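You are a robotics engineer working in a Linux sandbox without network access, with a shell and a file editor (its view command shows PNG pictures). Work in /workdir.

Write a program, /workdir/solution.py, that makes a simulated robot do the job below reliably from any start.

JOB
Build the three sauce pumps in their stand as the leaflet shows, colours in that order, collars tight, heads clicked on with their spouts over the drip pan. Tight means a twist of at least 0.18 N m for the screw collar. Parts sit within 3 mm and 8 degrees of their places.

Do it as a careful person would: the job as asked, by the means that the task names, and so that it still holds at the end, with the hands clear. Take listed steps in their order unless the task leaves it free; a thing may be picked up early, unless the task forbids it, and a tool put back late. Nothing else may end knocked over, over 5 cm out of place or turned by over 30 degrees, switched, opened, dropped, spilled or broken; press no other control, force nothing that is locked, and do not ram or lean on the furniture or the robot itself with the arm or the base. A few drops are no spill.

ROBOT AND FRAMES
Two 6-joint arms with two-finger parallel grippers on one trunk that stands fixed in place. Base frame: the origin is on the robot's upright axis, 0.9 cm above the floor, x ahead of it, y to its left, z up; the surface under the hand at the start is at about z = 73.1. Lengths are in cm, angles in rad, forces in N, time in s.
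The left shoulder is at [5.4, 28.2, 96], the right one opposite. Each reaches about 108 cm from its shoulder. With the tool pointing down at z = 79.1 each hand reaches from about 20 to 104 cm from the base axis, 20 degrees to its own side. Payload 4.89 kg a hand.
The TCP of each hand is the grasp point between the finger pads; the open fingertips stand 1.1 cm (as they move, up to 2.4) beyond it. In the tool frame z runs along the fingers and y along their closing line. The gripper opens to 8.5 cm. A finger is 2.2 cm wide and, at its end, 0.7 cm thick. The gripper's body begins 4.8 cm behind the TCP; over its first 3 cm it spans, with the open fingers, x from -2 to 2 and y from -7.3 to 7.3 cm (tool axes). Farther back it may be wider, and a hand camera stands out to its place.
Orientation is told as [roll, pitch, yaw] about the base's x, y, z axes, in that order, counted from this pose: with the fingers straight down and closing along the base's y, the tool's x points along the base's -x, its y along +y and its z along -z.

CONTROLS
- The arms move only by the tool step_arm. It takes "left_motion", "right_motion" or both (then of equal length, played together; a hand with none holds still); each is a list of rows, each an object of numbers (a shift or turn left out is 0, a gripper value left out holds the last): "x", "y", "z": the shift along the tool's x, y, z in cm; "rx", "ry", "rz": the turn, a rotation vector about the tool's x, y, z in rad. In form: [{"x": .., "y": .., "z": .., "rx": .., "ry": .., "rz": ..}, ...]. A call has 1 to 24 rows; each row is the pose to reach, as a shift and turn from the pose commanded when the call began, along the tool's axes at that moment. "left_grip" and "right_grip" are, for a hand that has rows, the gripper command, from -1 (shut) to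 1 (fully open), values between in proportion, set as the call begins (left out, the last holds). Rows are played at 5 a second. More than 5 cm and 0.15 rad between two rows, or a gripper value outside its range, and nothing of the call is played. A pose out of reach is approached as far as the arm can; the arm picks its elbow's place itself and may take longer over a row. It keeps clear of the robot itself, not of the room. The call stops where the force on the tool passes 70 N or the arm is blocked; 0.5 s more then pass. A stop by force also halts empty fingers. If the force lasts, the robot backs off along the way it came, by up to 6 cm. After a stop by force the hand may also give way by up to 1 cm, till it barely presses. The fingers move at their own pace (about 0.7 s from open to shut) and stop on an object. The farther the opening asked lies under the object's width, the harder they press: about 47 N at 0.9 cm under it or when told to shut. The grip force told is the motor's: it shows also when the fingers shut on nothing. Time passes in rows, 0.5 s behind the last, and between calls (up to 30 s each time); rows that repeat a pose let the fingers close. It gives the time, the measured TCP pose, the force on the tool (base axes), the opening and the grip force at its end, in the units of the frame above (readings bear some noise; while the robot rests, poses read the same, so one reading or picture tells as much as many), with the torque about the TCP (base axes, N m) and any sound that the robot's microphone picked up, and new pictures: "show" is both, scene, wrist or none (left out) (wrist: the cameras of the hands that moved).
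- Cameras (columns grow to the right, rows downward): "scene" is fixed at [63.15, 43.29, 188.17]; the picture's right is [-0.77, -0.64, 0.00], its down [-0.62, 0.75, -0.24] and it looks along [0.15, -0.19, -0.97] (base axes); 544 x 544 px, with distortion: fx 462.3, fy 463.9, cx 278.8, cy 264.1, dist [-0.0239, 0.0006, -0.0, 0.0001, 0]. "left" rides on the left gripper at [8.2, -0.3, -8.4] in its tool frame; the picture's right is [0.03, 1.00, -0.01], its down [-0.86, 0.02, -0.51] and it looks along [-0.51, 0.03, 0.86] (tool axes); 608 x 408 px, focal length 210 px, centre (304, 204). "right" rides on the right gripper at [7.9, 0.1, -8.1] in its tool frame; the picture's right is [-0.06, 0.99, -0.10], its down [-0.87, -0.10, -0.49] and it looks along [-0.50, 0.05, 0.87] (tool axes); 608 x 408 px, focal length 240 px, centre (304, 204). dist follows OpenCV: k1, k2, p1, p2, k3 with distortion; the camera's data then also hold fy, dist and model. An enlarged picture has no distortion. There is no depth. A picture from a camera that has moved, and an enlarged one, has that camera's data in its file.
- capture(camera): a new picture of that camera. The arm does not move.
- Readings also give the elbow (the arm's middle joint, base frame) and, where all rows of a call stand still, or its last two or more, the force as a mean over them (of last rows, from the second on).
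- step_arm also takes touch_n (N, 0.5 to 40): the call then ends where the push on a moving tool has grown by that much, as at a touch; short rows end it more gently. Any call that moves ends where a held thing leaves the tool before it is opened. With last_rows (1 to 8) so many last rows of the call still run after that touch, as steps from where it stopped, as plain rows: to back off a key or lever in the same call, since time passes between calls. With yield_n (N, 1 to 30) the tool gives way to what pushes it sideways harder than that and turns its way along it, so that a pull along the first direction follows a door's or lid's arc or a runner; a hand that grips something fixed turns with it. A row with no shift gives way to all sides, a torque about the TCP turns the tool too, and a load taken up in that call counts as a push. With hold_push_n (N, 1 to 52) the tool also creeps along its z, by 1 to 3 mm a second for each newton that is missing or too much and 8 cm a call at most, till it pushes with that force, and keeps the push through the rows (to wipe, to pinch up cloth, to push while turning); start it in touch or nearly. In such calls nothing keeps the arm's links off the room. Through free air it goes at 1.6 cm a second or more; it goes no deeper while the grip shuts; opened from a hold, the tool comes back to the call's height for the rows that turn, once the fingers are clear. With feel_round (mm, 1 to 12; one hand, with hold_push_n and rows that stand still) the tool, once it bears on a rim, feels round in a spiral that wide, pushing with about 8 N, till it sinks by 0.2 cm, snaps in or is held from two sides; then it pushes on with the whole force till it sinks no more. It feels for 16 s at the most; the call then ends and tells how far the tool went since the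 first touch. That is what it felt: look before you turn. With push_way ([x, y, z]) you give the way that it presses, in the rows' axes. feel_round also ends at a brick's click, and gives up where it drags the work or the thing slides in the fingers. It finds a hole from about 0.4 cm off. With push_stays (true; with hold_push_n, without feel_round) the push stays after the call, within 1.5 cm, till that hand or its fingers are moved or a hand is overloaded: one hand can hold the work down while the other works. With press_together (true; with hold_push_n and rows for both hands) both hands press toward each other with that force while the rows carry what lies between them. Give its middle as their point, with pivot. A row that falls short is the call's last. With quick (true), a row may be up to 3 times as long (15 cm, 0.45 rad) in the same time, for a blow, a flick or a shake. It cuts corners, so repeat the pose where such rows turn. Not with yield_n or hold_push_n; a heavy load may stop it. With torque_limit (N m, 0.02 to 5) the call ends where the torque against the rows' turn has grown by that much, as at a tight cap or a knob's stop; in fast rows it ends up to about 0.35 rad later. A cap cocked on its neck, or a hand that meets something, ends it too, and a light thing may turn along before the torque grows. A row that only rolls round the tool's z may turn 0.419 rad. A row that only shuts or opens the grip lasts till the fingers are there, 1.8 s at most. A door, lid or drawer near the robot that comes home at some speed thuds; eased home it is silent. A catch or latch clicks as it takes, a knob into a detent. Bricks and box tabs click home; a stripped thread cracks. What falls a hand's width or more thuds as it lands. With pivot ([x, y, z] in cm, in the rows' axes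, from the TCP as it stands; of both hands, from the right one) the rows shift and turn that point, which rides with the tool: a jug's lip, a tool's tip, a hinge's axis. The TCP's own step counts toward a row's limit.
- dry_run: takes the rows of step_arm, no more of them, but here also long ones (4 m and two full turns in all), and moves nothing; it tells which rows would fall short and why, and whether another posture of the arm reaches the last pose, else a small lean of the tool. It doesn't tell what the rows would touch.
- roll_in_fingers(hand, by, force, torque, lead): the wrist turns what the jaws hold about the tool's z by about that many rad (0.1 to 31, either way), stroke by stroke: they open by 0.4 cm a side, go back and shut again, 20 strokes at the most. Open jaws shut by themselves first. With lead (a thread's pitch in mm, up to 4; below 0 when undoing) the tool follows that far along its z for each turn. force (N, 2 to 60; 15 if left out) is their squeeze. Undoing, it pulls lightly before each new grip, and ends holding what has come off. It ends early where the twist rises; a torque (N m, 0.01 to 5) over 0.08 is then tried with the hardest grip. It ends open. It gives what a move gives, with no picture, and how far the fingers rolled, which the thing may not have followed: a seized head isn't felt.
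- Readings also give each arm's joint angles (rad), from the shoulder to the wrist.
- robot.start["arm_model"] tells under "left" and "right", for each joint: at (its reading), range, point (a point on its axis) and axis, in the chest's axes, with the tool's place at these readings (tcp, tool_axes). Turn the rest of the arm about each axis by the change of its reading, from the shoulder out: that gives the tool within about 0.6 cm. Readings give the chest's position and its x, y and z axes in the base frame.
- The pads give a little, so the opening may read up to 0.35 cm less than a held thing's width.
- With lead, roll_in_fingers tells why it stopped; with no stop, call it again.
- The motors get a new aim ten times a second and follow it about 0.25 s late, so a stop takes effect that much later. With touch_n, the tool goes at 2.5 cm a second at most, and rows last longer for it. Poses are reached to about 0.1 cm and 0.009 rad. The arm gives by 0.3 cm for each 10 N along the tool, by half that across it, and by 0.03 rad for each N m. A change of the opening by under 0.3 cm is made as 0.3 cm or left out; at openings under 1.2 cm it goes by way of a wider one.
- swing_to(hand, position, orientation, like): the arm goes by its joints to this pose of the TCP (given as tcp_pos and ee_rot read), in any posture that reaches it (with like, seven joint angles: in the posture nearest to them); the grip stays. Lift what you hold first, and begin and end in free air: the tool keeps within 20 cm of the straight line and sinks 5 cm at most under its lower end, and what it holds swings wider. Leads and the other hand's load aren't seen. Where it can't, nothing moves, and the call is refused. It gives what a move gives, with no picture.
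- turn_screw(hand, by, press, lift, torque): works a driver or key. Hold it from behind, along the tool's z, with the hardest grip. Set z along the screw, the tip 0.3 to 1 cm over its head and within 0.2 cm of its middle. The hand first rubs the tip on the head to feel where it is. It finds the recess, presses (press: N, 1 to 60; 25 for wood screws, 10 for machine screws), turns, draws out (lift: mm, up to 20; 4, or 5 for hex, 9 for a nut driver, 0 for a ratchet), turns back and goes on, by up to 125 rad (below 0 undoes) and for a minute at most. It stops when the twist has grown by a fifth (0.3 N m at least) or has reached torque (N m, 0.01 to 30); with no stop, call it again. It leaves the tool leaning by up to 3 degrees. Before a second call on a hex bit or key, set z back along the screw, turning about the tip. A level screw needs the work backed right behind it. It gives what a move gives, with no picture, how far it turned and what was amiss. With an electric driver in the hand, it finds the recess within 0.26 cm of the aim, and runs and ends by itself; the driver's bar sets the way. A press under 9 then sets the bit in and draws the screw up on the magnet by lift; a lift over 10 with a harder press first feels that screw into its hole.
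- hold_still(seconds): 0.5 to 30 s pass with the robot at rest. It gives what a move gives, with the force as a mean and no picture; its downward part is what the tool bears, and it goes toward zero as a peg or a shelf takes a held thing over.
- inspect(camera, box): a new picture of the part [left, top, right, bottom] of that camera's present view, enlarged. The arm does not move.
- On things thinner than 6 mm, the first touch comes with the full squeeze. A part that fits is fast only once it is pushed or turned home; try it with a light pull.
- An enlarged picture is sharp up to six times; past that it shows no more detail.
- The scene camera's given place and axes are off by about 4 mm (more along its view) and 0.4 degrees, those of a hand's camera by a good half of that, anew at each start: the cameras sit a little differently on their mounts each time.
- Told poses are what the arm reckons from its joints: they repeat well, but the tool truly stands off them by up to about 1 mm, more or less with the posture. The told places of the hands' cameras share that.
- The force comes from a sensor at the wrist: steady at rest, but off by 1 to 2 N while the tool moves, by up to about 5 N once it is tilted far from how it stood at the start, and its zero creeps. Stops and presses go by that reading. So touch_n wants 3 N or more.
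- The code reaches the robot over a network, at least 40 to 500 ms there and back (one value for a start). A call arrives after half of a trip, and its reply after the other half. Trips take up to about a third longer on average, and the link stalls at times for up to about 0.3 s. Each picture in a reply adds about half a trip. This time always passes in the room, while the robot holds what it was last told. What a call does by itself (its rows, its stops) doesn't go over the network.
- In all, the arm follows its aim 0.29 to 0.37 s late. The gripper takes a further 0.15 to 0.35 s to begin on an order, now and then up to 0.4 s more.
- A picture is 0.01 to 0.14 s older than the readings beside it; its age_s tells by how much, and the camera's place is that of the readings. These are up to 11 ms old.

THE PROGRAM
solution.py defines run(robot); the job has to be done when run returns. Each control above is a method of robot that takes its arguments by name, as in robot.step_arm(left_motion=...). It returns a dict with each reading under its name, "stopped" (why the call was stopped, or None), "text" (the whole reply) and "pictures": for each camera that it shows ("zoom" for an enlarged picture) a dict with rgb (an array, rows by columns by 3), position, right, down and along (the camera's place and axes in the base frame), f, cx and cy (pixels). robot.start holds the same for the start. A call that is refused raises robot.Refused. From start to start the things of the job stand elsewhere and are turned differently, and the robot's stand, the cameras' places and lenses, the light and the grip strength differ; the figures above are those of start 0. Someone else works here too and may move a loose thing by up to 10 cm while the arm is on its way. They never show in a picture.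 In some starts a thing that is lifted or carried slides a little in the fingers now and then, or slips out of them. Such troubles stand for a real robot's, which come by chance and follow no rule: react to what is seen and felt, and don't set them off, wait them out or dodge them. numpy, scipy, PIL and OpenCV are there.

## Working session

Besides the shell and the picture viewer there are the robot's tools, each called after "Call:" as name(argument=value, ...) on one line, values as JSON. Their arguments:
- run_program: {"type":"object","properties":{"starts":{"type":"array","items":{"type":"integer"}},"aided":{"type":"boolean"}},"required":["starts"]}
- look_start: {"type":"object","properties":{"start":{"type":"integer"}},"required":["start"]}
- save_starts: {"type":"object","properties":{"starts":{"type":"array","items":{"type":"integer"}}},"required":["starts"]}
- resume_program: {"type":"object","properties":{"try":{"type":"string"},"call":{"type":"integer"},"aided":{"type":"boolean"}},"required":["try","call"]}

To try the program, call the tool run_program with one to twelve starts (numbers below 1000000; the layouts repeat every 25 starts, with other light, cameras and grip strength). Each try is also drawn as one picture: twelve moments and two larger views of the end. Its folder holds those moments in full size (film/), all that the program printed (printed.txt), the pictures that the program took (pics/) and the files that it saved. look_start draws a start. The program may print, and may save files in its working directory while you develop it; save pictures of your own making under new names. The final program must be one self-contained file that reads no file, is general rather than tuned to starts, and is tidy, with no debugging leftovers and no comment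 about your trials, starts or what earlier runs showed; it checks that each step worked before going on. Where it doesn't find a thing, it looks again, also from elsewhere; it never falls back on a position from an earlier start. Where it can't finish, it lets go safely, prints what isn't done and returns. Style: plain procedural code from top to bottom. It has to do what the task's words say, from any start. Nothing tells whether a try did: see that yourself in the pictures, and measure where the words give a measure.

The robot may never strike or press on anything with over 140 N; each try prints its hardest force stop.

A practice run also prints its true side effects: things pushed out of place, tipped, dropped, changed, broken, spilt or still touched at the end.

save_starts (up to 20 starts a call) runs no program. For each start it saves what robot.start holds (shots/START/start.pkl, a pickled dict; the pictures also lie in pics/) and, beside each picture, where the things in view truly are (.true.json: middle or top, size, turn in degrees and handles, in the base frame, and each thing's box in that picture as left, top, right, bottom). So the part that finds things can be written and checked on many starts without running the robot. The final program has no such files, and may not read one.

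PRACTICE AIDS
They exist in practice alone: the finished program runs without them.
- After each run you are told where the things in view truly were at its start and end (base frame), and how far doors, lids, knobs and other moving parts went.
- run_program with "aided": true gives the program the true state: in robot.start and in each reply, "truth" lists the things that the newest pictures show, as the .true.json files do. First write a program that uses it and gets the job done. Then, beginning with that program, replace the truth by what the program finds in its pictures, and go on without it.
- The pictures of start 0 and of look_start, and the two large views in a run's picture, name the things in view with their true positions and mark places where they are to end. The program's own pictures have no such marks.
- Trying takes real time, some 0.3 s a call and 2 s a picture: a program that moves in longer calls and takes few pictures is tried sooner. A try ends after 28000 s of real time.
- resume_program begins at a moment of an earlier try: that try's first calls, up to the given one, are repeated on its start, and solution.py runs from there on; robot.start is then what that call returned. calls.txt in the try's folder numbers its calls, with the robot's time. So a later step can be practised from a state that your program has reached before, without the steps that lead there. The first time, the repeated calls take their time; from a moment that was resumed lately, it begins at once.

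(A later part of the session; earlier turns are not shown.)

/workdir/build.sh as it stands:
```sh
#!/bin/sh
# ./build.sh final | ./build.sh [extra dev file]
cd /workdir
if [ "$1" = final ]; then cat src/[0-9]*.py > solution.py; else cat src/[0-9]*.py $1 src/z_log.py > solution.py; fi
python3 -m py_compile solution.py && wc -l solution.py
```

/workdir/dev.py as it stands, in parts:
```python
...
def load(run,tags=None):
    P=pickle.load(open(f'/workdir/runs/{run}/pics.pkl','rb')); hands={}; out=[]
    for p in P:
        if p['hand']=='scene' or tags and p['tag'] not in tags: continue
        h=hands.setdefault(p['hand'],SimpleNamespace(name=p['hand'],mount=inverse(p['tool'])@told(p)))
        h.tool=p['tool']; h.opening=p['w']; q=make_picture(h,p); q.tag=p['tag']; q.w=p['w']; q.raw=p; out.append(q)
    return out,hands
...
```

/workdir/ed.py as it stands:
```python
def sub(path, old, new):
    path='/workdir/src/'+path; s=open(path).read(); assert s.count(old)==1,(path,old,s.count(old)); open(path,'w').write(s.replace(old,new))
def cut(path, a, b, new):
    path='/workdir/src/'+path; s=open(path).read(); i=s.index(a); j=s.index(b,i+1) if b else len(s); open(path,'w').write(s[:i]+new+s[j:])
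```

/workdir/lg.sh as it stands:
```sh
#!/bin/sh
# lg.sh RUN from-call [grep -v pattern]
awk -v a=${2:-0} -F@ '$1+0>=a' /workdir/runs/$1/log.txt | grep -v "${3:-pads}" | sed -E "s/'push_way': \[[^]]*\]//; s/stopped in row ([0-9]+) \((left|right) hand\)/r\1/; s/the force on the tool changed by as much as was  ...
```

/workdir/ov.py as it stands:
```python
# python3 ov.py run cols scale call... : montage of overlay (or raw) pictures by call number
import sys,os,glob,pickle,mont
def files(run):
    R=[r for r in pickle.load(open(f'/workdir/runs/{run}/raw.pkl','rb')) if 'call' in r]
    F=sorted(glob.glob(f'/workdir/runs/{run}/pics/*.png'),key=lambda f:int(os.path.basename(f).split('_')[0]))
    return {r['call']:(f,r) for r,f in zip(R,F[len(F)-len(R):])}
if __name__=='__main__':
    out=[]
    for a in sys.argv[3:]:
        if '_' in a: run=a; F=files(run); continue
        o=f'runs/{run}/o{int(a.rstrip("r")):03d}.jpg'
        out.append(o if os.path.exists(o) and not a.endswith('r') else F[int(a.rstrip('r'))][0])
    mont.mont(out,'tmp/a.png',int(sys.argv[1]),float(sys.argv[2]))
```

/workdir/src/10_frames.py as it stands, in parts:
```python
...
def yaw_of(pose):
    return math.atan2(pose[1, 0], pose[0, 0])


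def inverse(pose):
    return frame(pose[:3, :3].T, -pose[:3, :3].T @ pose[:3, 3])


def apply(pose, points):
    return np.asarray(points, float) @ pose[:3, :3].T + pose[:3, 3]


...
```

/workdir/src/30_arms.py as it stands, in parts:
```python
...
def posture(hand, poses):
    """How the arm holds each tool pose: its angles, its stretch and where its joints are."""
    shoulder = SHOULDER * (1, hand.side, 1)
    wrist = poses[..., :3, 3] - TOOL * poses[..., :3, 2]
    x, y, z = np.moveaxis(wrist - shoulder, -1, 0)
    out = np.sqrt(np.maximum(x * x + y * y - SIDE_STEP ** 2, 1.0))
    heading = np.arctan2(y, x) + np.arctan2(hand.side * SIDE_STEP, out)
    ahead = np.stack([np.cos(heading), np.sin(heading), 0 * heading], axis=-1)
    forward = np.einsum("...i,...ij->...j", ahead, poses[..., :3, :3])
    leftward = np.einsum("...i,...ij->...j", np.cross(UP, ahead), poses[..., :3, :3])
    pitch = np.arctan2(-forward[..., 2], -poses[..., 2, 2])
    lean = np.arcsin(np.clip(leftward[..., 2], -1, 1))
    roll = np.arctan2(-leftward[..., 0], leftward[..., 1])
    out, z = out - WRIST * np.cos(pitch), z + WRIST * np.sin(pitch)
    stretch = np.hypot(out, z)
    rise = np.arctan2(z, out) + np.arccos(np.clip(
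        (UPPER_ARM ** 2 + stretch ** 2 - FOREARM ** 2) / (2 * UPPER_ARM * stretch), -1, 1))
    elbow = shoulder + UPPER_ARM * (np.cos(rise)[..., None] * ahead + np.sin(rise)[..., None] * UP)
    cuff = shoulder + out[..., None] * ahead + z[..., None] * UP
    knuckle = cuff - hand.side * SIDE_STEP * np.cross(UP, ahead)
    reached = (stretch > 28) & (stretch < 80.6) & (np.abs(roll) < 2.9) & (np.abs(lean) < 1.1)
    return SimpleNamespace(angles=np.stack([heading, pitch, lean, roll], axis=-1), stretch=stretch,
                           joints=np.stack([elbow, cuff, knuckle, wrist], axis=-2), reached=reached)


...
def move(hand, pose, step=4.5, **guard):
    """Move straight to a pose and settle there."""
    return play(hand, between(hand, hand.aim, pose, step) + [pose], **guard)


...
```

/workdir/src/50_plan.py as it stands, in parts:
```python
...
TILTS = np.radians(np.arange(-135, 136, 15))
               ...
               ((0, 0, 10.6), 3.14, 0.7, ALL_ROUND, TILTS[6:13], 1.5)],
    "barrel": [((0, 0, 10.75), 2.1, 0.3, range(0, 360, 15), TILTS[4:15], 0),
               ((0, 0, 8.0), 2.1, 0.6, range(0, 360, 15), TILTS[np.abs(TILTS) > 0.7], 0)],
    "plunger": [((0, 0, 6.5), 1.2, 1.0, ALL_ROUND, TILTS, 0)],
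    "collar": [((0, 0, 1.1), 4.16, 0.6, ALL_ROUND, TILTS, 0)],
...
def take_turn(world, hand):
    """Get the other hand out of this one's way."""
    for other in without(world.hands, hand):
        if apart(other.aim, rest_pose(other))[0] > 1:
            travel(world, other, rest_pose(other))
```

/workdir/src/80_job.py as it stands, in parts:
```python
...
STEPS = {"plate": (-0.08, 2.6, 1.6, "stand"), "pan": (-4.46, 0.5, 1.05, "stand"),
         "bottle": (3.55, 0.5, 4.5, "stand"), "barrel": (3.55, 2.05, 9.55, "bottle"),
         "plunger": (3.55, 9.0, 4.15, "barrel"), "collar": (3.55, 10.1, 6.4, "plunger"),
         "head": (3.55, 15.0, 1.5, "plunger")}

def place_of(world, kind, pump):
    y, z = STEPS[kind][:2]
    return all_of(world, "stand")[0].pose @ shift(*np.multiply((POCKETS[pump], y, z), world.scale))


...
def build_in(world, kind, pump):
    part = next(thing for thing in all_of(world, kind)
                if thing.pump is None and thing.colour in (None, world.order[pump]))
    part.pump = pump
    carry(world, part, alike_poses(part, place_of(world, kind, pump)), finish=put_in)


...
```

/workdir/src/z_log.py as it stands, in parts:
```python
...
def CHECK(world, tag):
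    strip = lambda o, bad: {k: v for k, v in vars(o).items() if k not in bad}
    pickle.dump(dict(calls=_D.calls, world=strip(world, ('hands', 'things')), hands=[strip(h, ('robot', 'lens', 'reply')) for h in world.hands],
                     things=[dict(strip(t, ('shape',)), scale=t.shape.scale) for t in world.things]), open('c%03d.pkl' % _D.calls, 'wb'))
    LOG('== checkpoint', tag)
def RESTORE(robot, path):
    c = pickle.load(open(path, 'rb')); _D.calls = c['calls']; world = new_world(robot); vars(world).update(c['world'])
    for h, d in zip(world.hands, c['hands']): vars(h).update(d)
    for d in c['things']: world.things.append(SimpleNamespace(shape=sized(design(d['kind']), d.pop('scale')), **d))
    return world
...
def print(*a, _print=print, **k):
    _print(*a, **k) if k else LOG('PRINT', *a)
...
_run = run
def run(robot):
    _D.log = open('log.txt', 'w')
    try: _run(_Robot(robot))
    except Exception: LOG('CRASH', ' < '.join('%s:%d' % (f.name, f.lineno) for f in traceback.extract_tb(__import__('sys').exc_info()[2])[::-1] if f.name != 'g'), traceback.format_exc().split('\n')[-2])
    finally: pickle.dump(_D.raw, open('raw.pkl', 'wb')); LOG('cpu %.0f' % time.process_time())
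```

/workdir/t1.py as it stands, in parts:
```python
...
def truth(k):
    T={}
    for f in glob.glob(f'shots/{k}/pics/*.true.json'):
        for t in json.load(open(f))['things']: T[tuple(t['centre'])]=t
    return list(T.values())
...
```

```bash
cd /workdir && ./lg.sh 012_start6 54 "touch_n\|hold_push_n': [0-9]*, 'push\|checkp" | grep -v "fit bottle\|SEAT bottle"; grep -h "touch_n" runs/012_start[06]/log.txt | grep -v "the force on the tool changed" | cut -c1-250 | head
```

```text
55@148 fit leaflet 0.77 d [-0.2 0.11 0. ] 0.1deg [103.21 25.77 74.21] t0 y-85
55@148 order [brown, red, yellow]
55@148 site [82. 22. 74.02] t0 y-90
55@148 PLAN stand 0s [83.59 22.82 74.22] t0 y53 left w6.4 take [80.92 24.89 78.31] t0 y-127 leave [85.36 22. 78.13] t0 y90 
57@151 fit stand 0.56 d [-0.01 0.04 -0.03] 0.2deg [83.58 22.86 74.19] t0 y53
61@162 picked None w 6.48/6.43 F [0.4 0.7 -23. ]
63@166 fit stand 0.68 d [0.04 0.02 0.11] 0.5deg [82.05 22.01 77.89] t0 y-90
76@198 fit stand 0.67 d [-0.03 -0.04 -0.07] 0.5deg [82.05 21.97 74.03] t0 y-90
76@198 CAL left stand table 74.03 scale 0.9461 [-0.01 0.01 -0. ] [0.31 1.01 10.02]
77@200 PLAN plateB 0s [73.76 -2.31 74.56] t1 y88 left w5.7 take [73.82 -2.3 79.23] t1 y177 leave [82.01 29.54 81.16] t0 y180 
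79@203 fit plateB 0.84 d [0.09 0.03 -0.06] 1.1deg [73.88 -2.28 74.49] t0 y87
83@212 picked None w 5.67/5.68 F [0.3 0.4 -0.1]
85@215 fit plateB 0.75 d [0.3 0. -0.19] 6.8deg [81.42 29.61 81.15] t7 y90
85@215 fit stand 0.73 d [-0.01 0.03 0.01] 0.1deg [82.04 22. 74.04] t0 y-90
90@221 IN plateB False above seat 2.32 [0.1 0.3 0.5]
92@226 ~ {hold_push_n: 8, feel_round: 3, } [81.46, 29.42, 82.56] F [-0.2, 0.3, 1.4] M [-0.03, 0.05, -0.01] w 5.67 the left tool went since the first touch: [-0.24, -0.11, -0.78] | r10: it sank and bears again, or is held
92@226 FELT above seat 1.52 [-0.2 0.3 1.4]
93@229 PUSHED 10 above seat 1.51 [-1.8 1. 9.8]
96@233 fit plateB 0.45 d [0. -0.01 0.04] 5.0deg [81.45 29.37 78.04] t1 y95
96@233 SEAT plateB [-7.79 -0.65 4.24] t1 y-175
96@233 PLAN plateR 0s [77.24 -2.97 74.61] t0 y88 left w5.7 take [77.24 -2.97 79.29] t0 y178 leave [81.96 22. 81.17] t0 y180 
98@236 fit plateR 0.90 d [-0.04 0.03 -0.09] 0.3deg [77.21 -2.93 74.53] t0 y88
102@246 picked None w 5.67/5.68 F [0.1 -0.1 0. ]
104@248 fit plateR 0.91 d [-0.03 -0.01 -0. ] 0.2deg [81.97 22.02 80.95] t0 y90
104@248 fit stand 0.73 d [0.05 -0.02 0.01] 0.0deg [82.09 21.99 74.05] t0 y-90
111@259 IN plateR False above seat -0.10 [0.4 -0.3 0.9]
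113@262 PUSHED 10 above seat -0.10 [0.7 2.3 10.1]
116@267 fit plateR 0.85 d [-0.01 -0. -0.11] 0.1deg [82.09 21.94 76.31] t0 y90
116@267 SEAT plateR [0.05 -0. 2.39] t0 y180
116@267 PLAN plateY 0s [70.76 -2.23 74.55] t1 y87 left w5.7 take [70.71 -2.23 79.23] t1 y177 leave [81.98 14.42 81.19] t0 y180 
118@269 fit plateY 0.92 d [-0.17 0.07 -0.03] 0.2deg [70.59 -2.16 74.52] t0 y87
122@279 picked None w 5.67/5.68 F [-0.3 0.4 0.3]
124@281 fit plateY 0.91 d [-0.03 0.06 -0.03] 0.6deg [82.05 14.54 81.01] t1 y90
124@281 fit stand 0.71 d [0.09 0.03 0. ] 0.1deg [82.18 22.02 74.06] t0 y-90
131@292 IN plateY False above seat -0.06 [0.2 -0.1 0.4]
133@294 PUSHED 10 above seat -0.08 [-1.6 0.3 9.8]
136@299 fit plateY 0.86 d [-0.01 0.01 -0.19] 0.2deg [82.11 14.48 76.25] t0 y90
136@299 SEAT plateY [7.97 -0.03 2.32] t0 y180
137@300 PLAN pan 0s [66.23 13.81 73.99] t1 y85 left w0.2 take [63.8 14. 77.76] t1 y85 leave [75.58 22.06 78.32] t0 y90 
139@304 fit pan 0.82 d [-0.01 0.02 0.01] 0.5deg [66.22 13.83 74. ] t1 y85
143@314 picked None w 0.27/0.19 F [-0.4 0.4 -0.6]
145@317 fit pan 0.62 d [-0.15 -0.05 -0.07] 1.7deg [77.93 21.84 78.53] t1 y91
145@317 fit stand 0.52 d [-0.11 -0.09 0.03] 0.0deg [82.07 21.92 74.08] t0 y-90
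148@321 IN pan False above seat 0.99 [-0.5 0.3 1. ]
150@326 ~ {hold_push_n: 8, feel_round: 3, } [75.45, 21.99, 78.57] F [0.2, 0.2, 1.0] M [-0.24, 0.07, -0.01] w 0.27 the left tool went since the first touch: [-0.04, -0.01, -0.77] | r10: it sank and bears again, or is held
150@326 FELT above seat 0.22 [0.2 0.2 1. ]
151@328 PUSHED 10 above seat 0.22 [-2.3 1.1 8.6]
154@333 fit pan 0.67 d [0.01 0. -0.35] 0.5deg [77.94 21.97 74.45] t1 y90
154@333 SEAT pan [-0.02 -4.37 0.39] t1 y-180
155@334 PLAN bottleB 0s [66.29 49.87 74.03] t1 y71 left w5.1 take [66.22 49.83 82.63] t1 y161 leave [85.47 29.47 83.16] t0 y180 
161@347 picked None w 5.13/5.09 F [0. 0.7 -0.4]
163@351 fit stand 0.63 d [-0.05 0.09 -0.01] 0.1deg [82.02 22.01 74.08] t0 y-90
168@361 IN bottleB False above seat 0.27 [-0.7 0.3 1.3]
170@364 PUSHED 10 above seat 0.24 [-0.4 1. 10.1]
173@368 PLAN bottleR 0s [73.61 70.3 73.99] t0 y5 left w5.1 take [73.64 70.27 82.59] t0 y-175 leave [85.38 22. 83.15] t0 y90 
179@381 picked None w 5.13/5.09 F [-0.3 0.4 -0.3]
181@387 fit stand 0.70 d [0.09 0.02 0.01] 0.1deg [82.11 22.03 74.08] t0 y-90
186@397 IN bottleR False above seat 0.24 [-0.1 0.4 0.8]
188@400 PUSHED 10 above seat 0.22 [-3. -0.2 10.5]
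191@404 PLAN bottleY 0s [67.1 42.16 74.08] t1 y-4 left w5.1 take [67.01 42.05 82.68] t1 y176 leave [85.42 14.44 83.16] t0 y90 
197@418 picked None w 5.13/5.09 F [-0.3 0.3 -0.2]
199@423 fit stand 0.65 d [0.04 0.02 0.02] 0.1deg [82.15 22.05 74.1 ] t0 y-90
204@432 IN bottleY False above seat 0.25 [0.3 0.3 1.2]
206@435 PUSHED 10 above seat 0.24 [-0.6 0.4 9.5]
210@441 PLAN barrel 6s [83.88 66.01 74.42] t83 y167 left w2.0 take [85.58 73.61 77.17] t8 y-103 leave [70. 46.68 77.18] t8 y-90 VIA
213@454 fit barrel 0.85 d [0.1 -0.01 0.01] 0.8deg [83.89 66.02 74.48] t84 y167
217@464 picked None w 2.01/1.99 F [0.7 0.2 0.3]
219@468 fit barrel 0.84 d [0.01 0.1 0.07] 1.7deg [69.74 38.83 78.39] t83 y178
223@477 PLAN barrel 2s [70.04 38.89 74.46] t83 y180 left w2.0 take [70.05 50.75 76.94] t53 y-90 leave [84.61 29.05 88.1 ] t30 y-150 
225@481 fit barrel 0.73 d [0.04 -0.01 -0.02] 0.4deg [70.11 38.88 74.48] t84 y-180
229@491 picked None w 2.01/1.99 F [2.4 0.5 1.5]
231@496 fit barrel 0.76 d [-0.05 -0. 0.07] 0.2deg [85.59 29.53 87.98] t0 y120
237@510 IN barrel False above seat 0.15 [0.7 0.9 0.2]
239@513 PUSHED 6 above seat 0.16 [0. 0.7 5.3]
240@515 PUSHED 20 above seat 0.12 [-3. 1.5 20.2]
243@520 fit barrel 0.68 d [0.01 -0.02 0.07] 0.3deg [85.67 29.58 76.25] t1 y120
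243@520 SEAT barrel [-7.99 3.66 2.27] t1 y-150
243@520 PLAN barrel 6s [84.75 39.85 74.61] t84 y95 left w2.0 take [92.04 40.53 77.29] t6 y-175 leave [70. 46.18 77.18] t7 y-90 VIA
245@529 fit barrel 0.84 d [-0.09 -0. -0.05] 1.1deg [84.64 39.91 74.68] t85 y95
249@539 picked None w 2.01/1.99 F [0.4 0.5 -0.5]
251@544 fit barrel 0.73 d [-0.05 0.03 0.07] 0.5deg [69.86 39.02 78.34] t83 y179
255@553 PLAN barrel 2s [70.06 38.98 74.38] t83 y180 left w2.0 take [70.06 50.82 76.94] t53 y-90 leave [84.45 21.75 88.1 ] t30 y-165 
257@558 fit barrel 0.73 d [-0. -0.01 0.01] 0.7deg [70.08 38.96 74.47] t84 y-180
261@568 picked None w 2.01/1.99 F [2.2 0.7 1.5]
263@573 fit barrel 0.68 d [-0.04 -0.02 0.03] 0.5deg [85.6 21.99 88.11] t1 y105
269@587 IN barrel False above seat 0.21 [0.4 0.9 0.1]
271@590 PUSHED 6 above seat 0.20 [-0.1 1.2 5.3]
272@593 PUSHED 20 above seat 0.13 [-1.7 2.1 20.5]
275@598 fit barrel 0.67 d [-0.01 0.03 -0.03] 0.1deg [85.62 22.14 76.16] t1 y105
275@598 SEAT barrel [-0.12 3.67 2.17] t1 y-165
275@598 PLAN barrel 1s [89.81 50.74 74.6 ] t84 y100 NONE
275@598 CRASH carry:1260 < build_in:1375 < run:1403 < run:1478 RuntimeError: the barrel cant be reached
275@598 cpu 90
```

```bash
cd /workdir && python3 ov.py 3 0.9 012_start6 85 89 104 145 154 263 268 275 012_start0 229
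```

```text
Traceback (most recent call last):
  File "/workdir/ov.py", line 12, in <module>
    out.append(o if os.path.exists(o) and not a.endswith('r') else F[int(a.rstrip('r'))][0])
                                                                   ~^^^^^^^^^^^^^^^^^^^^
KeyError: 268
```

View /workdir/tmp/a.png

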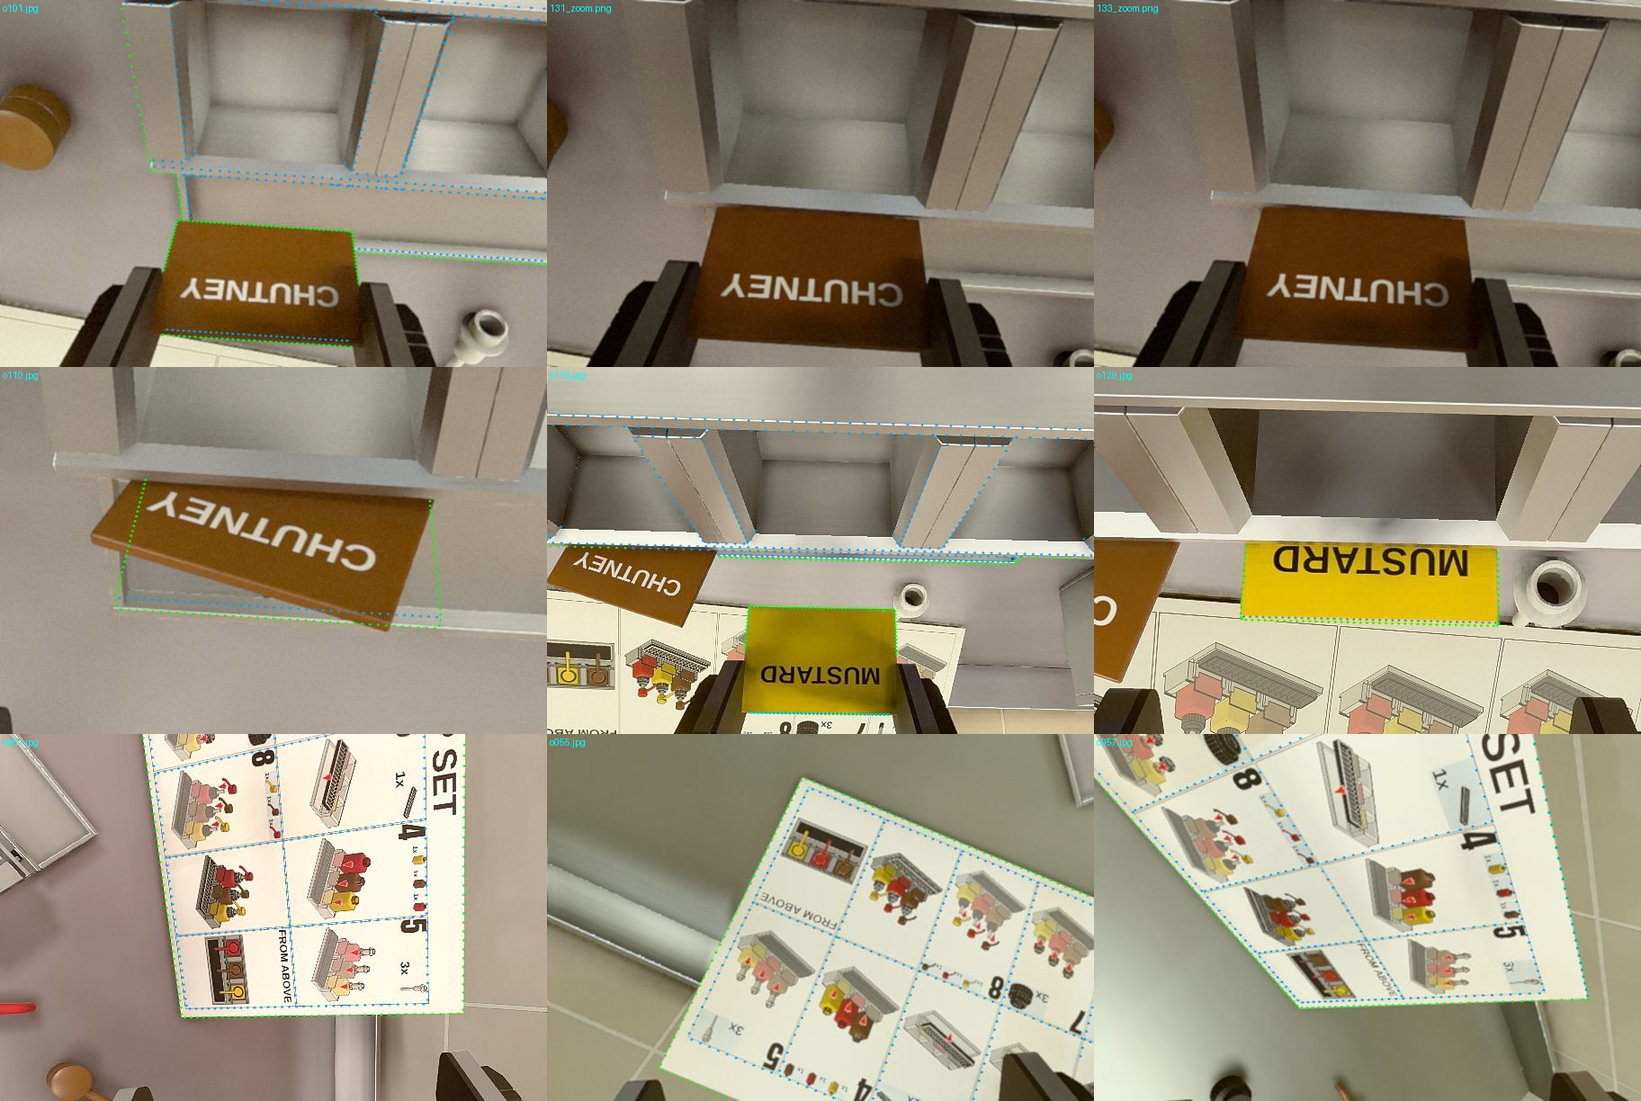

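```bash
cd /workdir && python3 - <<'EOF'
s=open('ov.py').read()
s=s.replace("""        o=f'runs/{run}/o{int(a.rstrip("r")):03d}.jpg'""","""        c=min(F,key=lambda c:abs(c-int(a.rstrip('r')))); o=f'runs/{run}/o{c:03d}.jpg'""").replace("F[int(a.rstrip('r'))][0]","F[c][0]")
s=s.replace("    out=[]\n","    out=[]\n    if os.path.exists('tmp/a.png'): os.remove('tmp/a.png')\n")
open('ov.py','w').write(s)
EOF
python3 ov.py 3 0.9 012_start6 85 89 104 145 154 263 270 275 012_start0 229
```

```text
(no output)
```

View /workdir/tmp/a.png

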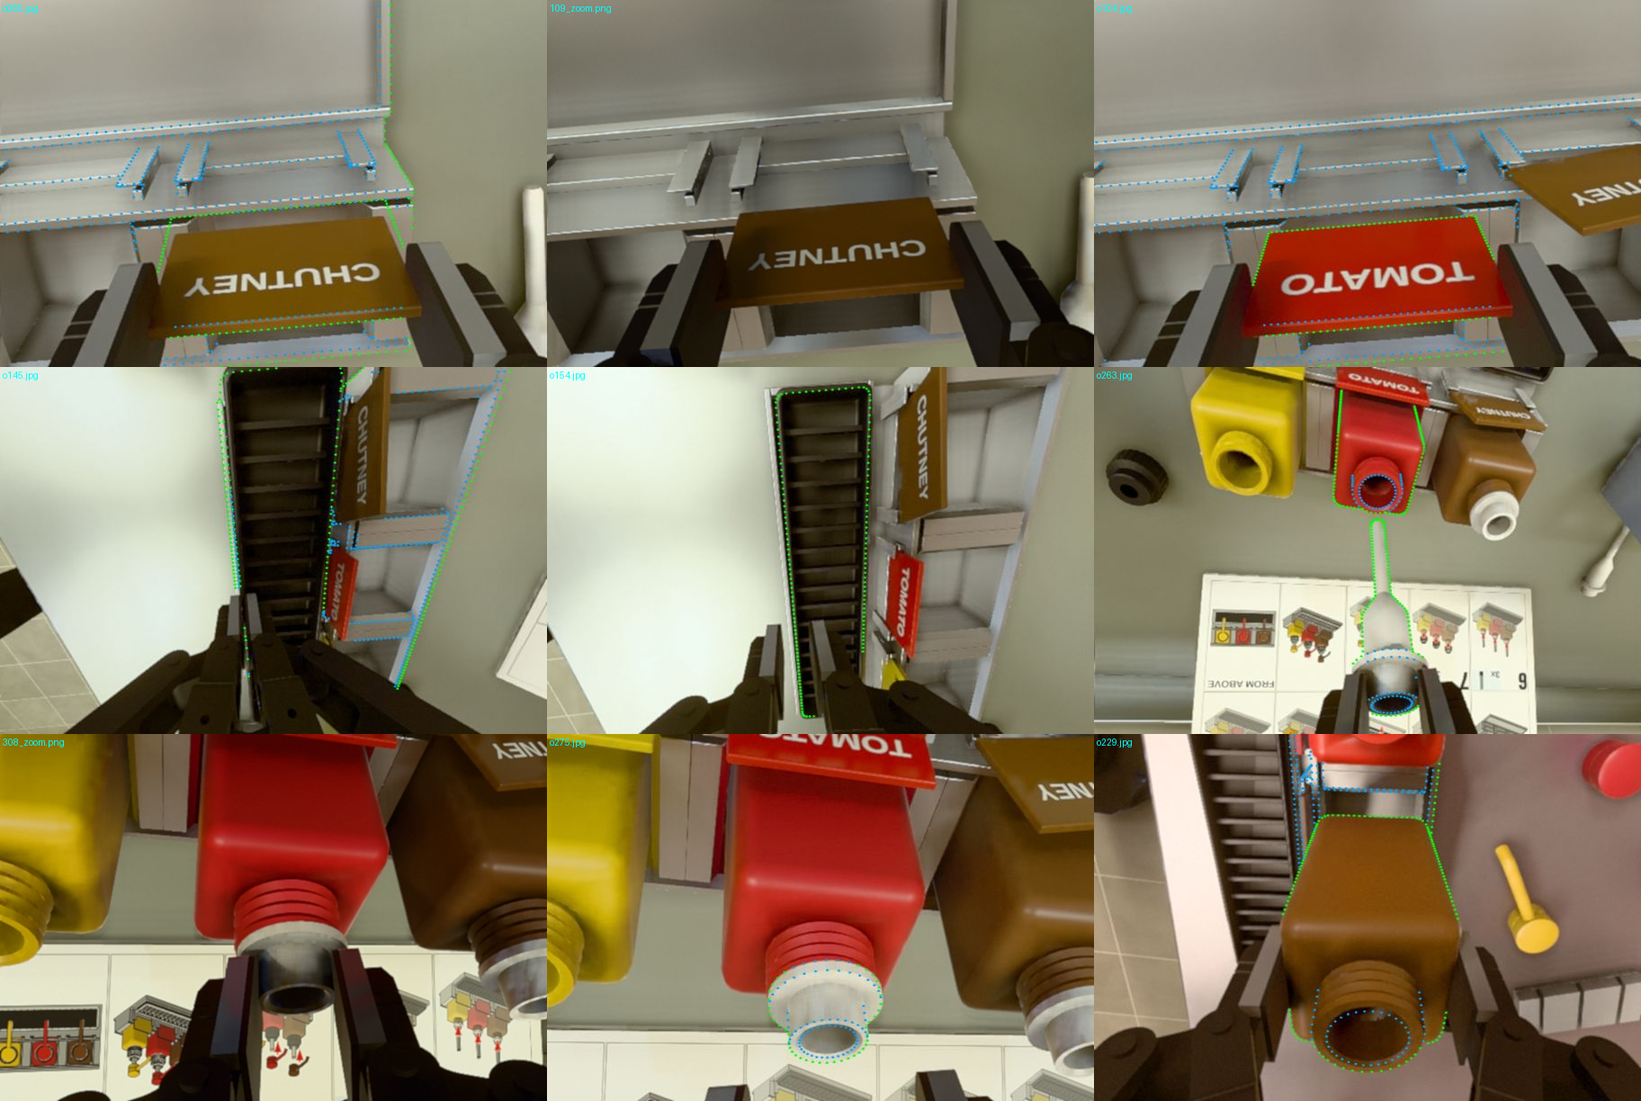

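```bash
cd /workdir && python3 - <<'EOF'
import pickle,json,glob,numpy as np
s=pickle.load(open('shots/6/start.pkl','rb'))
print([(j['at'],j['range']) for j in s['arm_model']['left']['joints']] if 'joints' in s['arm_model']['left'] else s['arm_model']['left'])
from dev import *
from t1 import truth
for k in range(12):
    tb,sc,th=pickle.load(open(f'tmp/world{k}.pkl','rb'))
    r=[p for n,p,c in th if n=='rack'][0]; lf=[p for n,p,c in th if n=='leaflet'][0]
    out=[]
    for t in truth(k):
        if 'barrel' in t['name'] or 'bottle' in t['name']:
            l=apply(inverse(r),t['centre'])
            if abs(l[0])<15 and -9<l[1]<18: out.append((t['name'][5:8],l.round(1).tolist(),round((t.get('turn_deg',t.get('turned',0)) or 0)-math.degrees(yaw_of(r)))))
    print(k,r[:2,3].round(),round(math.degrees(yaw_of(r))),out)
print(truth(7)[2])
EOF
```

```text
{'at': [0.02845, -0.00838, 0.0, 1.7483, 1.73887, 1.56888, 0.02862], 'range': [[-2.96706, 2.96706], [-1.65806, 1.95477], [0.0, 0.0], [0.03491, 2.86234], [-1.15192, 4.76475], [-2.96706, 2.96706], [-3.05433, 3.05433]], 'point': [[6.0, 42.0, 0.0], [5.61, 28.21, 0.0], [5.61, 28.21, 0.0], [5.63, 41.31, 42.5], [44.25, 40.21, 35.9], [43.89, 27.51, 35.9], [53.88, 27.21, 25.89]], 'axis': [[0.0, 0.0, -1.0], [0.0285, 0.9996, 0.0], [0.0, 0.0, 0.0], [0.0285, 0.9996, 0.0], [-0.0285, -0.9996, 0.0], [0.9996, -0.0285, -0.001], [0.0011, 0.0018, 1.0]], 'slides': [False, False, False, False, False, False, False], 'tcp': [53.86, 27.18, 11.69], 'tool_axes': [[-1.0, -0.0001, 0.0011], [-0.0001, 1.0, -0.0018], [-0.0011, -0.0018, -1.0]]}
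0 [92. 57.] -113 [('bar', [1.5, 16.7, 1.4], 113), ('bar', [13.6, -4.3, 1.0], 113)]
1 [80. 53.] -122 [('bar', [-6.7, 15.0, 0.9], 122)]
2 [89. 45.] -94 [('bot', [-9.4, -8.4, 5.2], 94)]
3 [90. 47.] -88 []
4 [84. 53.] -74 [('bar', [-4.9, -8.0, 0.7], 74)]
5 [91. 57.] -95 [('bar', [11.1, 3.9, 0.9], 95), ('bot', [4.5, -7.7, 5.0], 95)]
6 [80. 53.] -89 [('bar', [2.0, 14.7, 0.6], 89), ('bar', [13.2, 9.5, 0.7], 89)]
7 [87. 53.] -94 [('bar', [-2.0, 9.9, 1.3], 94), ('bar', [-11.3, 3.0, 0.9], 94)]
8 [88. 46.] -122 [('bar', [11.5, -7.2, 1.0], 122), ('bar', [-6.6, -8.3, 0.9], 122)]
9 [94. 49.] -101 [('bar', [-6.6, 11.6, 1.1], 101), ('bot', [12.9, 8.3, 5.2], 101), ('bar', [13.2, -3.8, 0.7], 101)]
10 [87. 43.] -78 [('bot', [-3.3, 15.3, 5.4], 78)]
11 [85. 41.] -98 []
{'name': 'pump barrel', 'centre': [96.8, 53.9, 76.1], 'size': [3.1, 3.1, 11.0], 'yaw': -49.0, 'tilt': 81, 'foot_top_z': [73.2, 79.1], 'box': [238, 370, 268, 387]}
```

```bash
cd /workdir && python3 - <<'EOF'
from ed import *
cut('80_job.py','STEPS =','def place_of','''STEPS = {"plate": (-0.08, 2.52, 1.68, "stand"), "pan": (-4.46, 0.72, 0.85, "stand"),
         "bottle": (3.55, 0.74, 4.3, "stand"), "barrel": (3.55, 2.27, 9.55, "bottle"),
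         "plunger": (3.55, 9.1, 4.3, "barrel"), "collar": (3.55, 10.4, 6.4, "plunger"),
         "head": (3.55, 15.2, 1.5, "plunger")}


''')
cut('50_plan.py','    "barrel": [','    "plunger"','''    "barrel": [((0, 0, 11.3), 2.1, 0.8, range(0, 360, 15), TILTS[3:16], 0),
               ((0, 0, 8.0), 2.1, 0.6, range(0, 360, 15), TILTS[np.abs(TILTS) > 0.7], 0),
               ((0, 0, 1.8), 0.75, 0.25, range(0, 360, 15), TILTS[np.abs(TILTS) > 0.7], 2)],
''')
sub('30_arms.py','np.abs(roll) < 2.9','np.abs(roll) < 2.97')
open('src/x9.py','w').write('''
def run(robot):
    world=RESTORE(robot,'/workdir/runs/012_start0/c259.pkl')
    for pump in (0,1):
        for kind in list(STEPS)[3:]:
            h=world.hands[1]; move(h,h.aim); CHECK(world,kind)
            build_in(world, kind, pump)
    for hand in world.hands: take_turn(world, hand)
''')
EOF
./build.sh src/x9.py
```

```text
1481 solution.py
```

Call:
resume_program(try="012_start0", call=259)

```text
start 0: the program ran to its end; ended at 1296 s after 191 calls; force stops 0; side effects: none; picture: runs/013_start0/film.png
truly, at the start (base frame, cm): pump stand middle [90.2, 24.9, 75.5], turned 123.0 degrees; pump bottle middle [73.8, 72.5, 78.5], turned 102.0 degrees; pump barrel middle [106.5, 48.8, 74.1], turned 92.0 degrees; pump plunger middle [94.0, 61.5, 77.2], turned 73.0 degrees; name plate middle [95.6, -13.0, 75.7], turned -76.0 degrees; pump bottle middle [72.3, 53.9, 78.5], turned 16.0 degrees; pump barrel middle [79.6, 59.5, 74.1], turned 140.0 degrees; pump plunger middle [91.9, 56.6, 77.2], turned 16.0 degrees; name plate middle [92.5, -14.5, 75.7], turned -75.0 degrees; pump bottle middle [71.8, 40.8, 78.5], turned -34.0 degrees; pump barrel middle [82.5, 45.8, 74.1], turned -178.0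 degrees; pump plunger middle [89.8, 51.7, 77.2], turned 37.0 degrees; name plate middle [89.3, -15.4, 75.7], turned -75.0 degrees; drip pan middle [71.1, 23.9, 74.1], turned -93.0 degrees; screw collar middle [64.9, -1.9, 74.6], turned -111.0 degrees; pump head middle [91.1, 5.5, 74.4], turned 80.0 degrees
truly, at the end (base frame, cm): pump stand middle [70.0, 2.0, 75.5], turned -90.0 degrees; pump bottle middle [73.5, 9.8, 79.2], turned 90.0 degrees; pump barrel middle [106.5, 48.8, 74.1], turned 92.0 degrees; pump plunger middle [73.5, 9.8, 86.3], turned 54.0 degrees; name plate middle [70.0, 9.8, 77.6], turned -90.0 degrees; pump bottle middle [73.6, 2.1, 79.2], turned -90.0 degrees; pump plunger middle [73.7, 2.1, 86.3], turned 15.0 degrees; name plate middle [70.0, 2.1, 77.6], turned -90.0 degrees; pump bottle middle [73.6, -5.7, 79.2], turned -89.0 degrees; pump plunger middle [89.8, 51.7, 77.2], turned 37.0 degrees; name plate middle [70.0, -5.7, 77.6], turned -90.0 degrees; drip pan middle [65.8, 1.9, 74.8], turned 91.0 degrees; screw collar middle [73.5, 9.8, 84.9], turned -175.0 degrees; pump head middle [70.5, 9.6, 90.0], turned -87.0 degrees; screw collar middle [61.7, -18.5, 74.6], turned -8.0 degrees; pump head middle [70.7, 2.3, 90.0], turned -94.0 degrees
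```

```bash
cd /workdir; W=420 ./lg.sh 013_start0 280 "checkp\|PUSHED" | grep -v "touch_n.*: touch$"
```

```text
280@705 ~ {hold_push_n: 20, } [72.33, 10.12, 87.3] F [-1.2, -1.2, 18.6] M [0.11, -0.3, 0.1] w 2.04 
283@710 fit barrel 0.75 d [0. -0. 0.03] 0.0deg [73.8 9.81 75.29] t1 y75
283@710 SEAT barrel [-8.01 3.87 2.29] t1 y165
284@712 PLAN plunger 1s [93.78 61.37 73.54] t1 y-113 left w1.2 take [93.47 61.28 81.27] t14 y-173 leave [73.12 9.9 89.6 ] t15 y165 
286@717 fit plunger 0.68 d [0.06 0.14 -0.01] 0.6deg [93.82 61.47 73.54] t1 y-113
290@729 picked None w 1.15/1.16 F [0. -1. -0.2]
292@734 fit plunger 0.65 d [-0.12 0.02 0.05] 1.7deg [73.7 9.75 89.02] t2 y-135
292@734 fit barrel 0.73 d [-0.02 0. 0. ] 0.0deg [73.79 9.81 75.3 ] t1 y75
296@742 IN plunger False above seat 3.56 [-0.2 -1.3 -0.4]
298@745 ~ {hold_push_n: 6, } [73.12, 9.83, 93.2] F [-0.9, -0.5, 4.4] M [0.06, -0.03, 0.03] w 1.15 
299@748 ~ {hold_push_n: 20, } [73.14, 9.86, 91.57] F [-1.5, -0.6, 10.6] M [0.13, -0.05, 0.02] w 1.15 
302@753 fit plunger 0.80 d [-0.01 -0.02 -0. ] 0.2deg [73.55 9.73 83.77] t0 y-134
302@753 SEAT plunger [-7.93 3.61 11.07] t0 y-44
303@755 PLAN collar 1s [69.97 -16. 73.15] t0 y60 left w4.0 take [69.98 -16. 75.92] t0 y150 leave [73.5 9.8 85.89] t0 y135 
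305@760 fit collar 0.81 d [0.05 0.03 0. ] 0.5deg [70.02 -15.96 73.15] t0 y61
305@760 PRINT the collar is not where it was seen; trying again
307@764 FIND AGAIN collar
311@771 search collar 0s ([70.03 -16. 73.04] t0 y1, 0.58) 
311@771 found again collar [70.03 -16. 73.04] t0 y1
311@771 PLAN collar 1s [70.03 -16. 73.04] t0 y1 left w4.0 take [70.03 -15.99 75.81] t0 y151 leave [73.5 9.8 85.89] t0 y135 
313@778 fit collar 0.79 d [0.04 -0. 0.02] 0.9deg [70.07 -16. 73.07] t0 y-0
317@789 picked None w 3.96/4.02 F [0.2 -0.8 0.7]
319@794 fit collar 0.70 d [0.02 0.06 -0.01] 0.4deg [73.44 9.86 92.39] t1 y-15
319@794 fit plunger 0.29 d [-0.04 -0.04 -0. ] 0.0deg [73.51 9.69 83.77] t0 y-134
323@804 IN collar False above seat 1.22 [0.3 -0.8 1.7]
325@808 ~ {hold_push_n: 10, } [73.49, 9.67, 87.1] F [-1.9, 0.2, 10.5] M [0.19, 0.1, -0.05] w 3.96 
326@875 ~ {hand: left, by: 20, force: 25, torque: 0.3, lead: 3} [73.55, 9.81, 86.78] F [-0.1, -0.7, 1.5] M [0.11, -0.03, -0.05] w 5.96 fingers rolled: 13.683 | strokes: 7 | stopped: the twist at the wrist rose to the torque asked for
327@889 ~ {hand: left, by: 20, force: 25, torque: 0.3, lead: 3} [73.54, 9.8, 86.77] F [-0.3, 0.6, 0.6] M [-0.06, -0.07, -0.04] w 5.92 fingers rolled: 0.017 | strokes: 2 | stopped: the twist at the wrist rose to the torque asked for
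330@893 fit collar 0.25 d [-0.02 0.01 -1.33] 0.3deg [73.44 9.7 83. ] t0 y-15
330@893 SEAT collar [-7.9 3.49 10.28] t0 y75
331@895 PLAN headR 0s [88.07 5.94 73.11] t1 y80 left w3.0 take [88.04 5.95 76.27] t1 y-150 leave [73.5 9.8 90.92] t0 y40 
334@902 fit headR 0.84 d [0.1 0.09 0.01] 0.3deg [88.17 6.03 73.12] t1 y80
338@914 picked None w 3.04/2.99 F [-0.2 -0.5 -0.4]
341@922 fit headR 0.78 d [0. 0.04 -0.03] 0.4deg [73.56 9.81 92.21] t1 y-90
341@922 fit plunger 0.49 d [-0.13 0.15 -0. ] 0.0deg [73.38 9.84 83.77] t0 y-134
344@927 IN headR False above seat 2.75 [0.5 -0.6 1.1]
346@946 ~ {hold_push_n: 8, feel_round: 3, } [73.48, 9.84, 93.05] F [-0.4, -0.9, 8.7] M [0.03, -0.07, -0.05] w 3.04 the left tool went since the first touch: [-0.02, 0.0, -0.56]
346@946 FELT above seat 2.17 [-0.4 -0.9 8.7]
347@948 ~ {hold_push_n: 10, } [73.48, 9.84, 93.03] F [-0.9, -0.4, 10.5] M [0.09, -0.05, -0.04] w 3.04 
348@952 ~ {hold_push_n: 25, } [73.54, 9.88, 91.93] F [-2.1, -0.1, 24.7] M [0.03, 0.06, -0.04] w 3.04 heard: snap
349@954 ~ {hold_push_n: 50, } [73.67, 9.91, 90.66] F [-2.6, 0.8, 44.2] M [0.28, 0.15, -0.05] w 3.0 
352@960 fit headR 0.47 d [-0.03 0.03 1.64] 1.4deg [73.71 9.94 89.18] t1 y-88
352@960 SEAT headR [-8.15 3.77 16.67] t1 y2
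353@962 PLAN barrel 2s [76.23 55.41 73.51] t84 y142 left w2.0 take [83.09 64.69 76.2 ] t28 y-136 leave [72.04 2.07 87.03] t60 y-180 
356@972 fit barrel 0.80 d [0.04 -0.03 -0.03] 0.7deg [76.34 55.34 73.44] t83 y142
360@983 picked None w 2.04/2.03 F [0.8 0.6 1.3]
363@992 fit barrel 0.74 d [-0.03 0.02 0.03] 0.4deg [73.61 2.1 87.43] t0 y105
363@992 fit bottleB 0.70 d [0.08 0.1 0. ] 0.0deg [73.58 2.15 73.76] t0 y-90
369@1008 IN barrel False above seat 0.01 [1.2 -0.8 -2.1]
371@1012 ~ {hold_push_n: 6, } [72.08, 2.13, 87.0] F [0.8, -0.1, 6.4] M [0.0, -0.38, 0.08] w 2.04 
372@1015 ~ {hold_push_n: 20, } [72.05, 2.12, 86.97] F [0.4, 1.1, 21.1] M [-0.01, -0.51, 0.07] w 2.04 
375@1020 fit barrel 0.59 d [-0. -0. -1.26] 0.0deg [73.76 2.04 74.01] t1 y106
375@1020 SEAT barrel [0.03 3.81 0.97] t1 y-164
376@1021 PLAN plunger 1s [91.72 56.51 73.54] t1 y-113 left w1.2 take [91.8 56.46 81.32] t1 y157 leave [73.5 2.07 89.65] t0 y165 
378@1028 fit plunger 0.72 d [0.03 0.12 0.01] 1.3deg [91.72 56.62 73.55] t1 y-112
382@1040 picked None w 1.15/1.16 F [-0.1 -0.9 -0.4]
385@1048 fit plunger 0.63 d [-0.11 0. 0.01] 1.4deg [73.72 1.98 89.03] t1 y-105
385@1048 fit barrel 0.44 d [0.01 -0.03 -0. ] 0.0deg [73.77 2.01 74.01] t1 y106
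389@1055 IN plunger False above seat 3.36 [-0.6 -0.4 -0.1]
391@1059 ~ {hold_push_n: 6, } [73.56, 2.01, 92.79] F [-0.4, 0.2, 6.8] M [0.08, 0.1, -0.03] w 1.15 
392@1062 ~ {hold_push_n: 20, } [73.55, 1.99, 90.45] F [-1.0, 0.1, 9.9] M [0.16, -0.01, -0.01] w 1.15 
395@1067 fit plunger 0.71 d [-0. 0. 0.02] 0.1deg [73.57 2.01 82.65] t0 y-105
395@1067 SEAT plunger [0.06 3.62 9.91] t0 y-15
396@1069 PLAN collar 1s [80.83 -14.93 73.07] t0 y1 right w4.0 take [80.84 -14.92 75.84] t0 y-179 leave [73.5 2.07 85.89] t0 y-150 
399@1078 fit collar 0.76 d [0.12 0.05 0.03] 0.3deg [80.95 -14.88 73.1 ] t0 y1
403@1089 picked None w 4.00/4.02 F [-0.1 -1.2 0.8]
405@1093 fit collar 0.78 d [0.04 -0.06 -0.1 ] 0.2deg [73.48 1.99 92.39] t0 y30
405@1093 fit plunger 0.66 d [0.02 -0.06 0. ] 0.0deg [73.59 1.95 82.65] t0 y-105
409@1104 IN collar False above seat 1.48 [-0.6 -1. 1.6]
411@1107 ~ {hold_push_n: 10, } [73.58, 2.02, 87.06] F [-2.5, -2.5, 8.7] M [0.12, -0.07, 0.01] w 4.0 
412@1177 ~ {hand: right, by: 20, force: 25, torque: 0.3, lead: 3} [73.51, 2.01, 86.79] F [-0.6, -0.8, 0.6] M [0.11, -0.11, 0.0] w 5.92 fingers rolled: 14.015 | strokes: 8 | stopped: the twist at the wrist rose to the torque asked for
413@1191 ~ {hand: right, by: 20, force: 25, torque: 0.3, lead: 3} [73.49, 2.04, 86.8] F [-0.5, -0.8, 0.8] M [0.12, -0.09, -0.01] w 6.0 fingers rolled: 0.105 | strokes: 2 | stopped: the twist at the wrist rose to the torque asked for
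416@1196 fit collar 0.59 d [-0.03 0. -1.01] 0.6deg [73.55 2.02 83.38] t0 y31
416@1196 SEAT collar [0.05 3.6 10.66] t0 y121
417@1198 PLAN headB 3s [96.45 -2.08 73.09] t0 y40 left w3.0 take [96.08 -1.05 75.8 ] t45 y-70 leave [86.37 15.01 75.77] t45 y-110 VIA
420@1210 fit headB 0.70 d [0.1 0.05 0.01] 0.6deg [96.55 -2.03 73.1 ] t0 y39
424@1221 picked None w 3.08/2.99 F [1.6 1. -0.3]
426@1224 fit headB 0.88 d [0.05 0.01 -0.01] 0.2deg [85.97 13.93 77.17] t0 y0
430@1234 PLAN headB 0s [86.04 13.98 73.18] t0 y0 left w3.0 take [86.05 14.01 76.34] t0 y-130 leave [73.5 2.07 90.92] t0 y140 
432@1237 fit headB 0.79 d [-0.05 -0.02 0.01] 0.2deg [86. 13.97 73.19] t0 y-0
436@1248 picked None w 3.04/2.99 F [-0.3 0. -0.6]
438@1253 fit headB 0.76 d [0.03 0.04 -0.04] 0.3deg [73.51 2.12 92.3 ] t0 y-90
438@1253 fit plunger 0.66 d [-0.04 0.05 0. ] 0.0deg [73.55 2. 82.65] t0 y-105
441@1258 IN headB False above seat 2.04 [-0.6 -0.8 0.8]
443@1277 ~ {hold_push_n: 8, feel_round: 3, } [73.69, 2.16, 92.39] F [-1.0, 0.2, 8.9] M [0.01, 0.15, -0.03] w 3.04 the left tool went since the first touch: [0.12, 0.13, -0.45]
443@1277 FELT above seat 1.47 [-1. 0.2 8.9]
444@1280 ~ {hold_push_n: 10, } [73.7, 2.2, 92.39] F [-1.0, -1.5, 9.2] M [-0.06, 0.08, -0.01] w 3.04 
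445@1282 ~ {hold_push_n: 25, } [73.75, 2.12, 92.02] F [-3.0, -1.7, 23.0] M [0.06, 0.13, -0.04] w 3.04 heard: snap
446@1285 ~ {hold_push_n: 50, } [73.81, 2.02, 90.94] F [-3.8, -1.4, 43.1] M [0.05, 0.05, 0.01] w 3.0 
449@1291 fit headB 0.51 d [-0.03 -0.02 0.83] 3.8deg [73.77 2.02 88.61] t1 y-94
449@1291 SEAT headB [0.05 3.83 16.08] t1 y-4
450@1296 cpu 21
```

```bash
cd /workdir && python3 ov.py 3 0.9 013_start0 292 302 319 330 341 352 385 416 449 && python3 - <<'EOF'
import glob
print(sorted(glob.glob('/workdir/runs/013_start0/film/*'))[-3:])
EOF
```

```text
['/workdir/runs/013_start0/film/09_972s.png', '/workdir/runs/013_start0/film/10_1085s.png', '/workdir/runs/013_start0/film/11_1296s.png']
```

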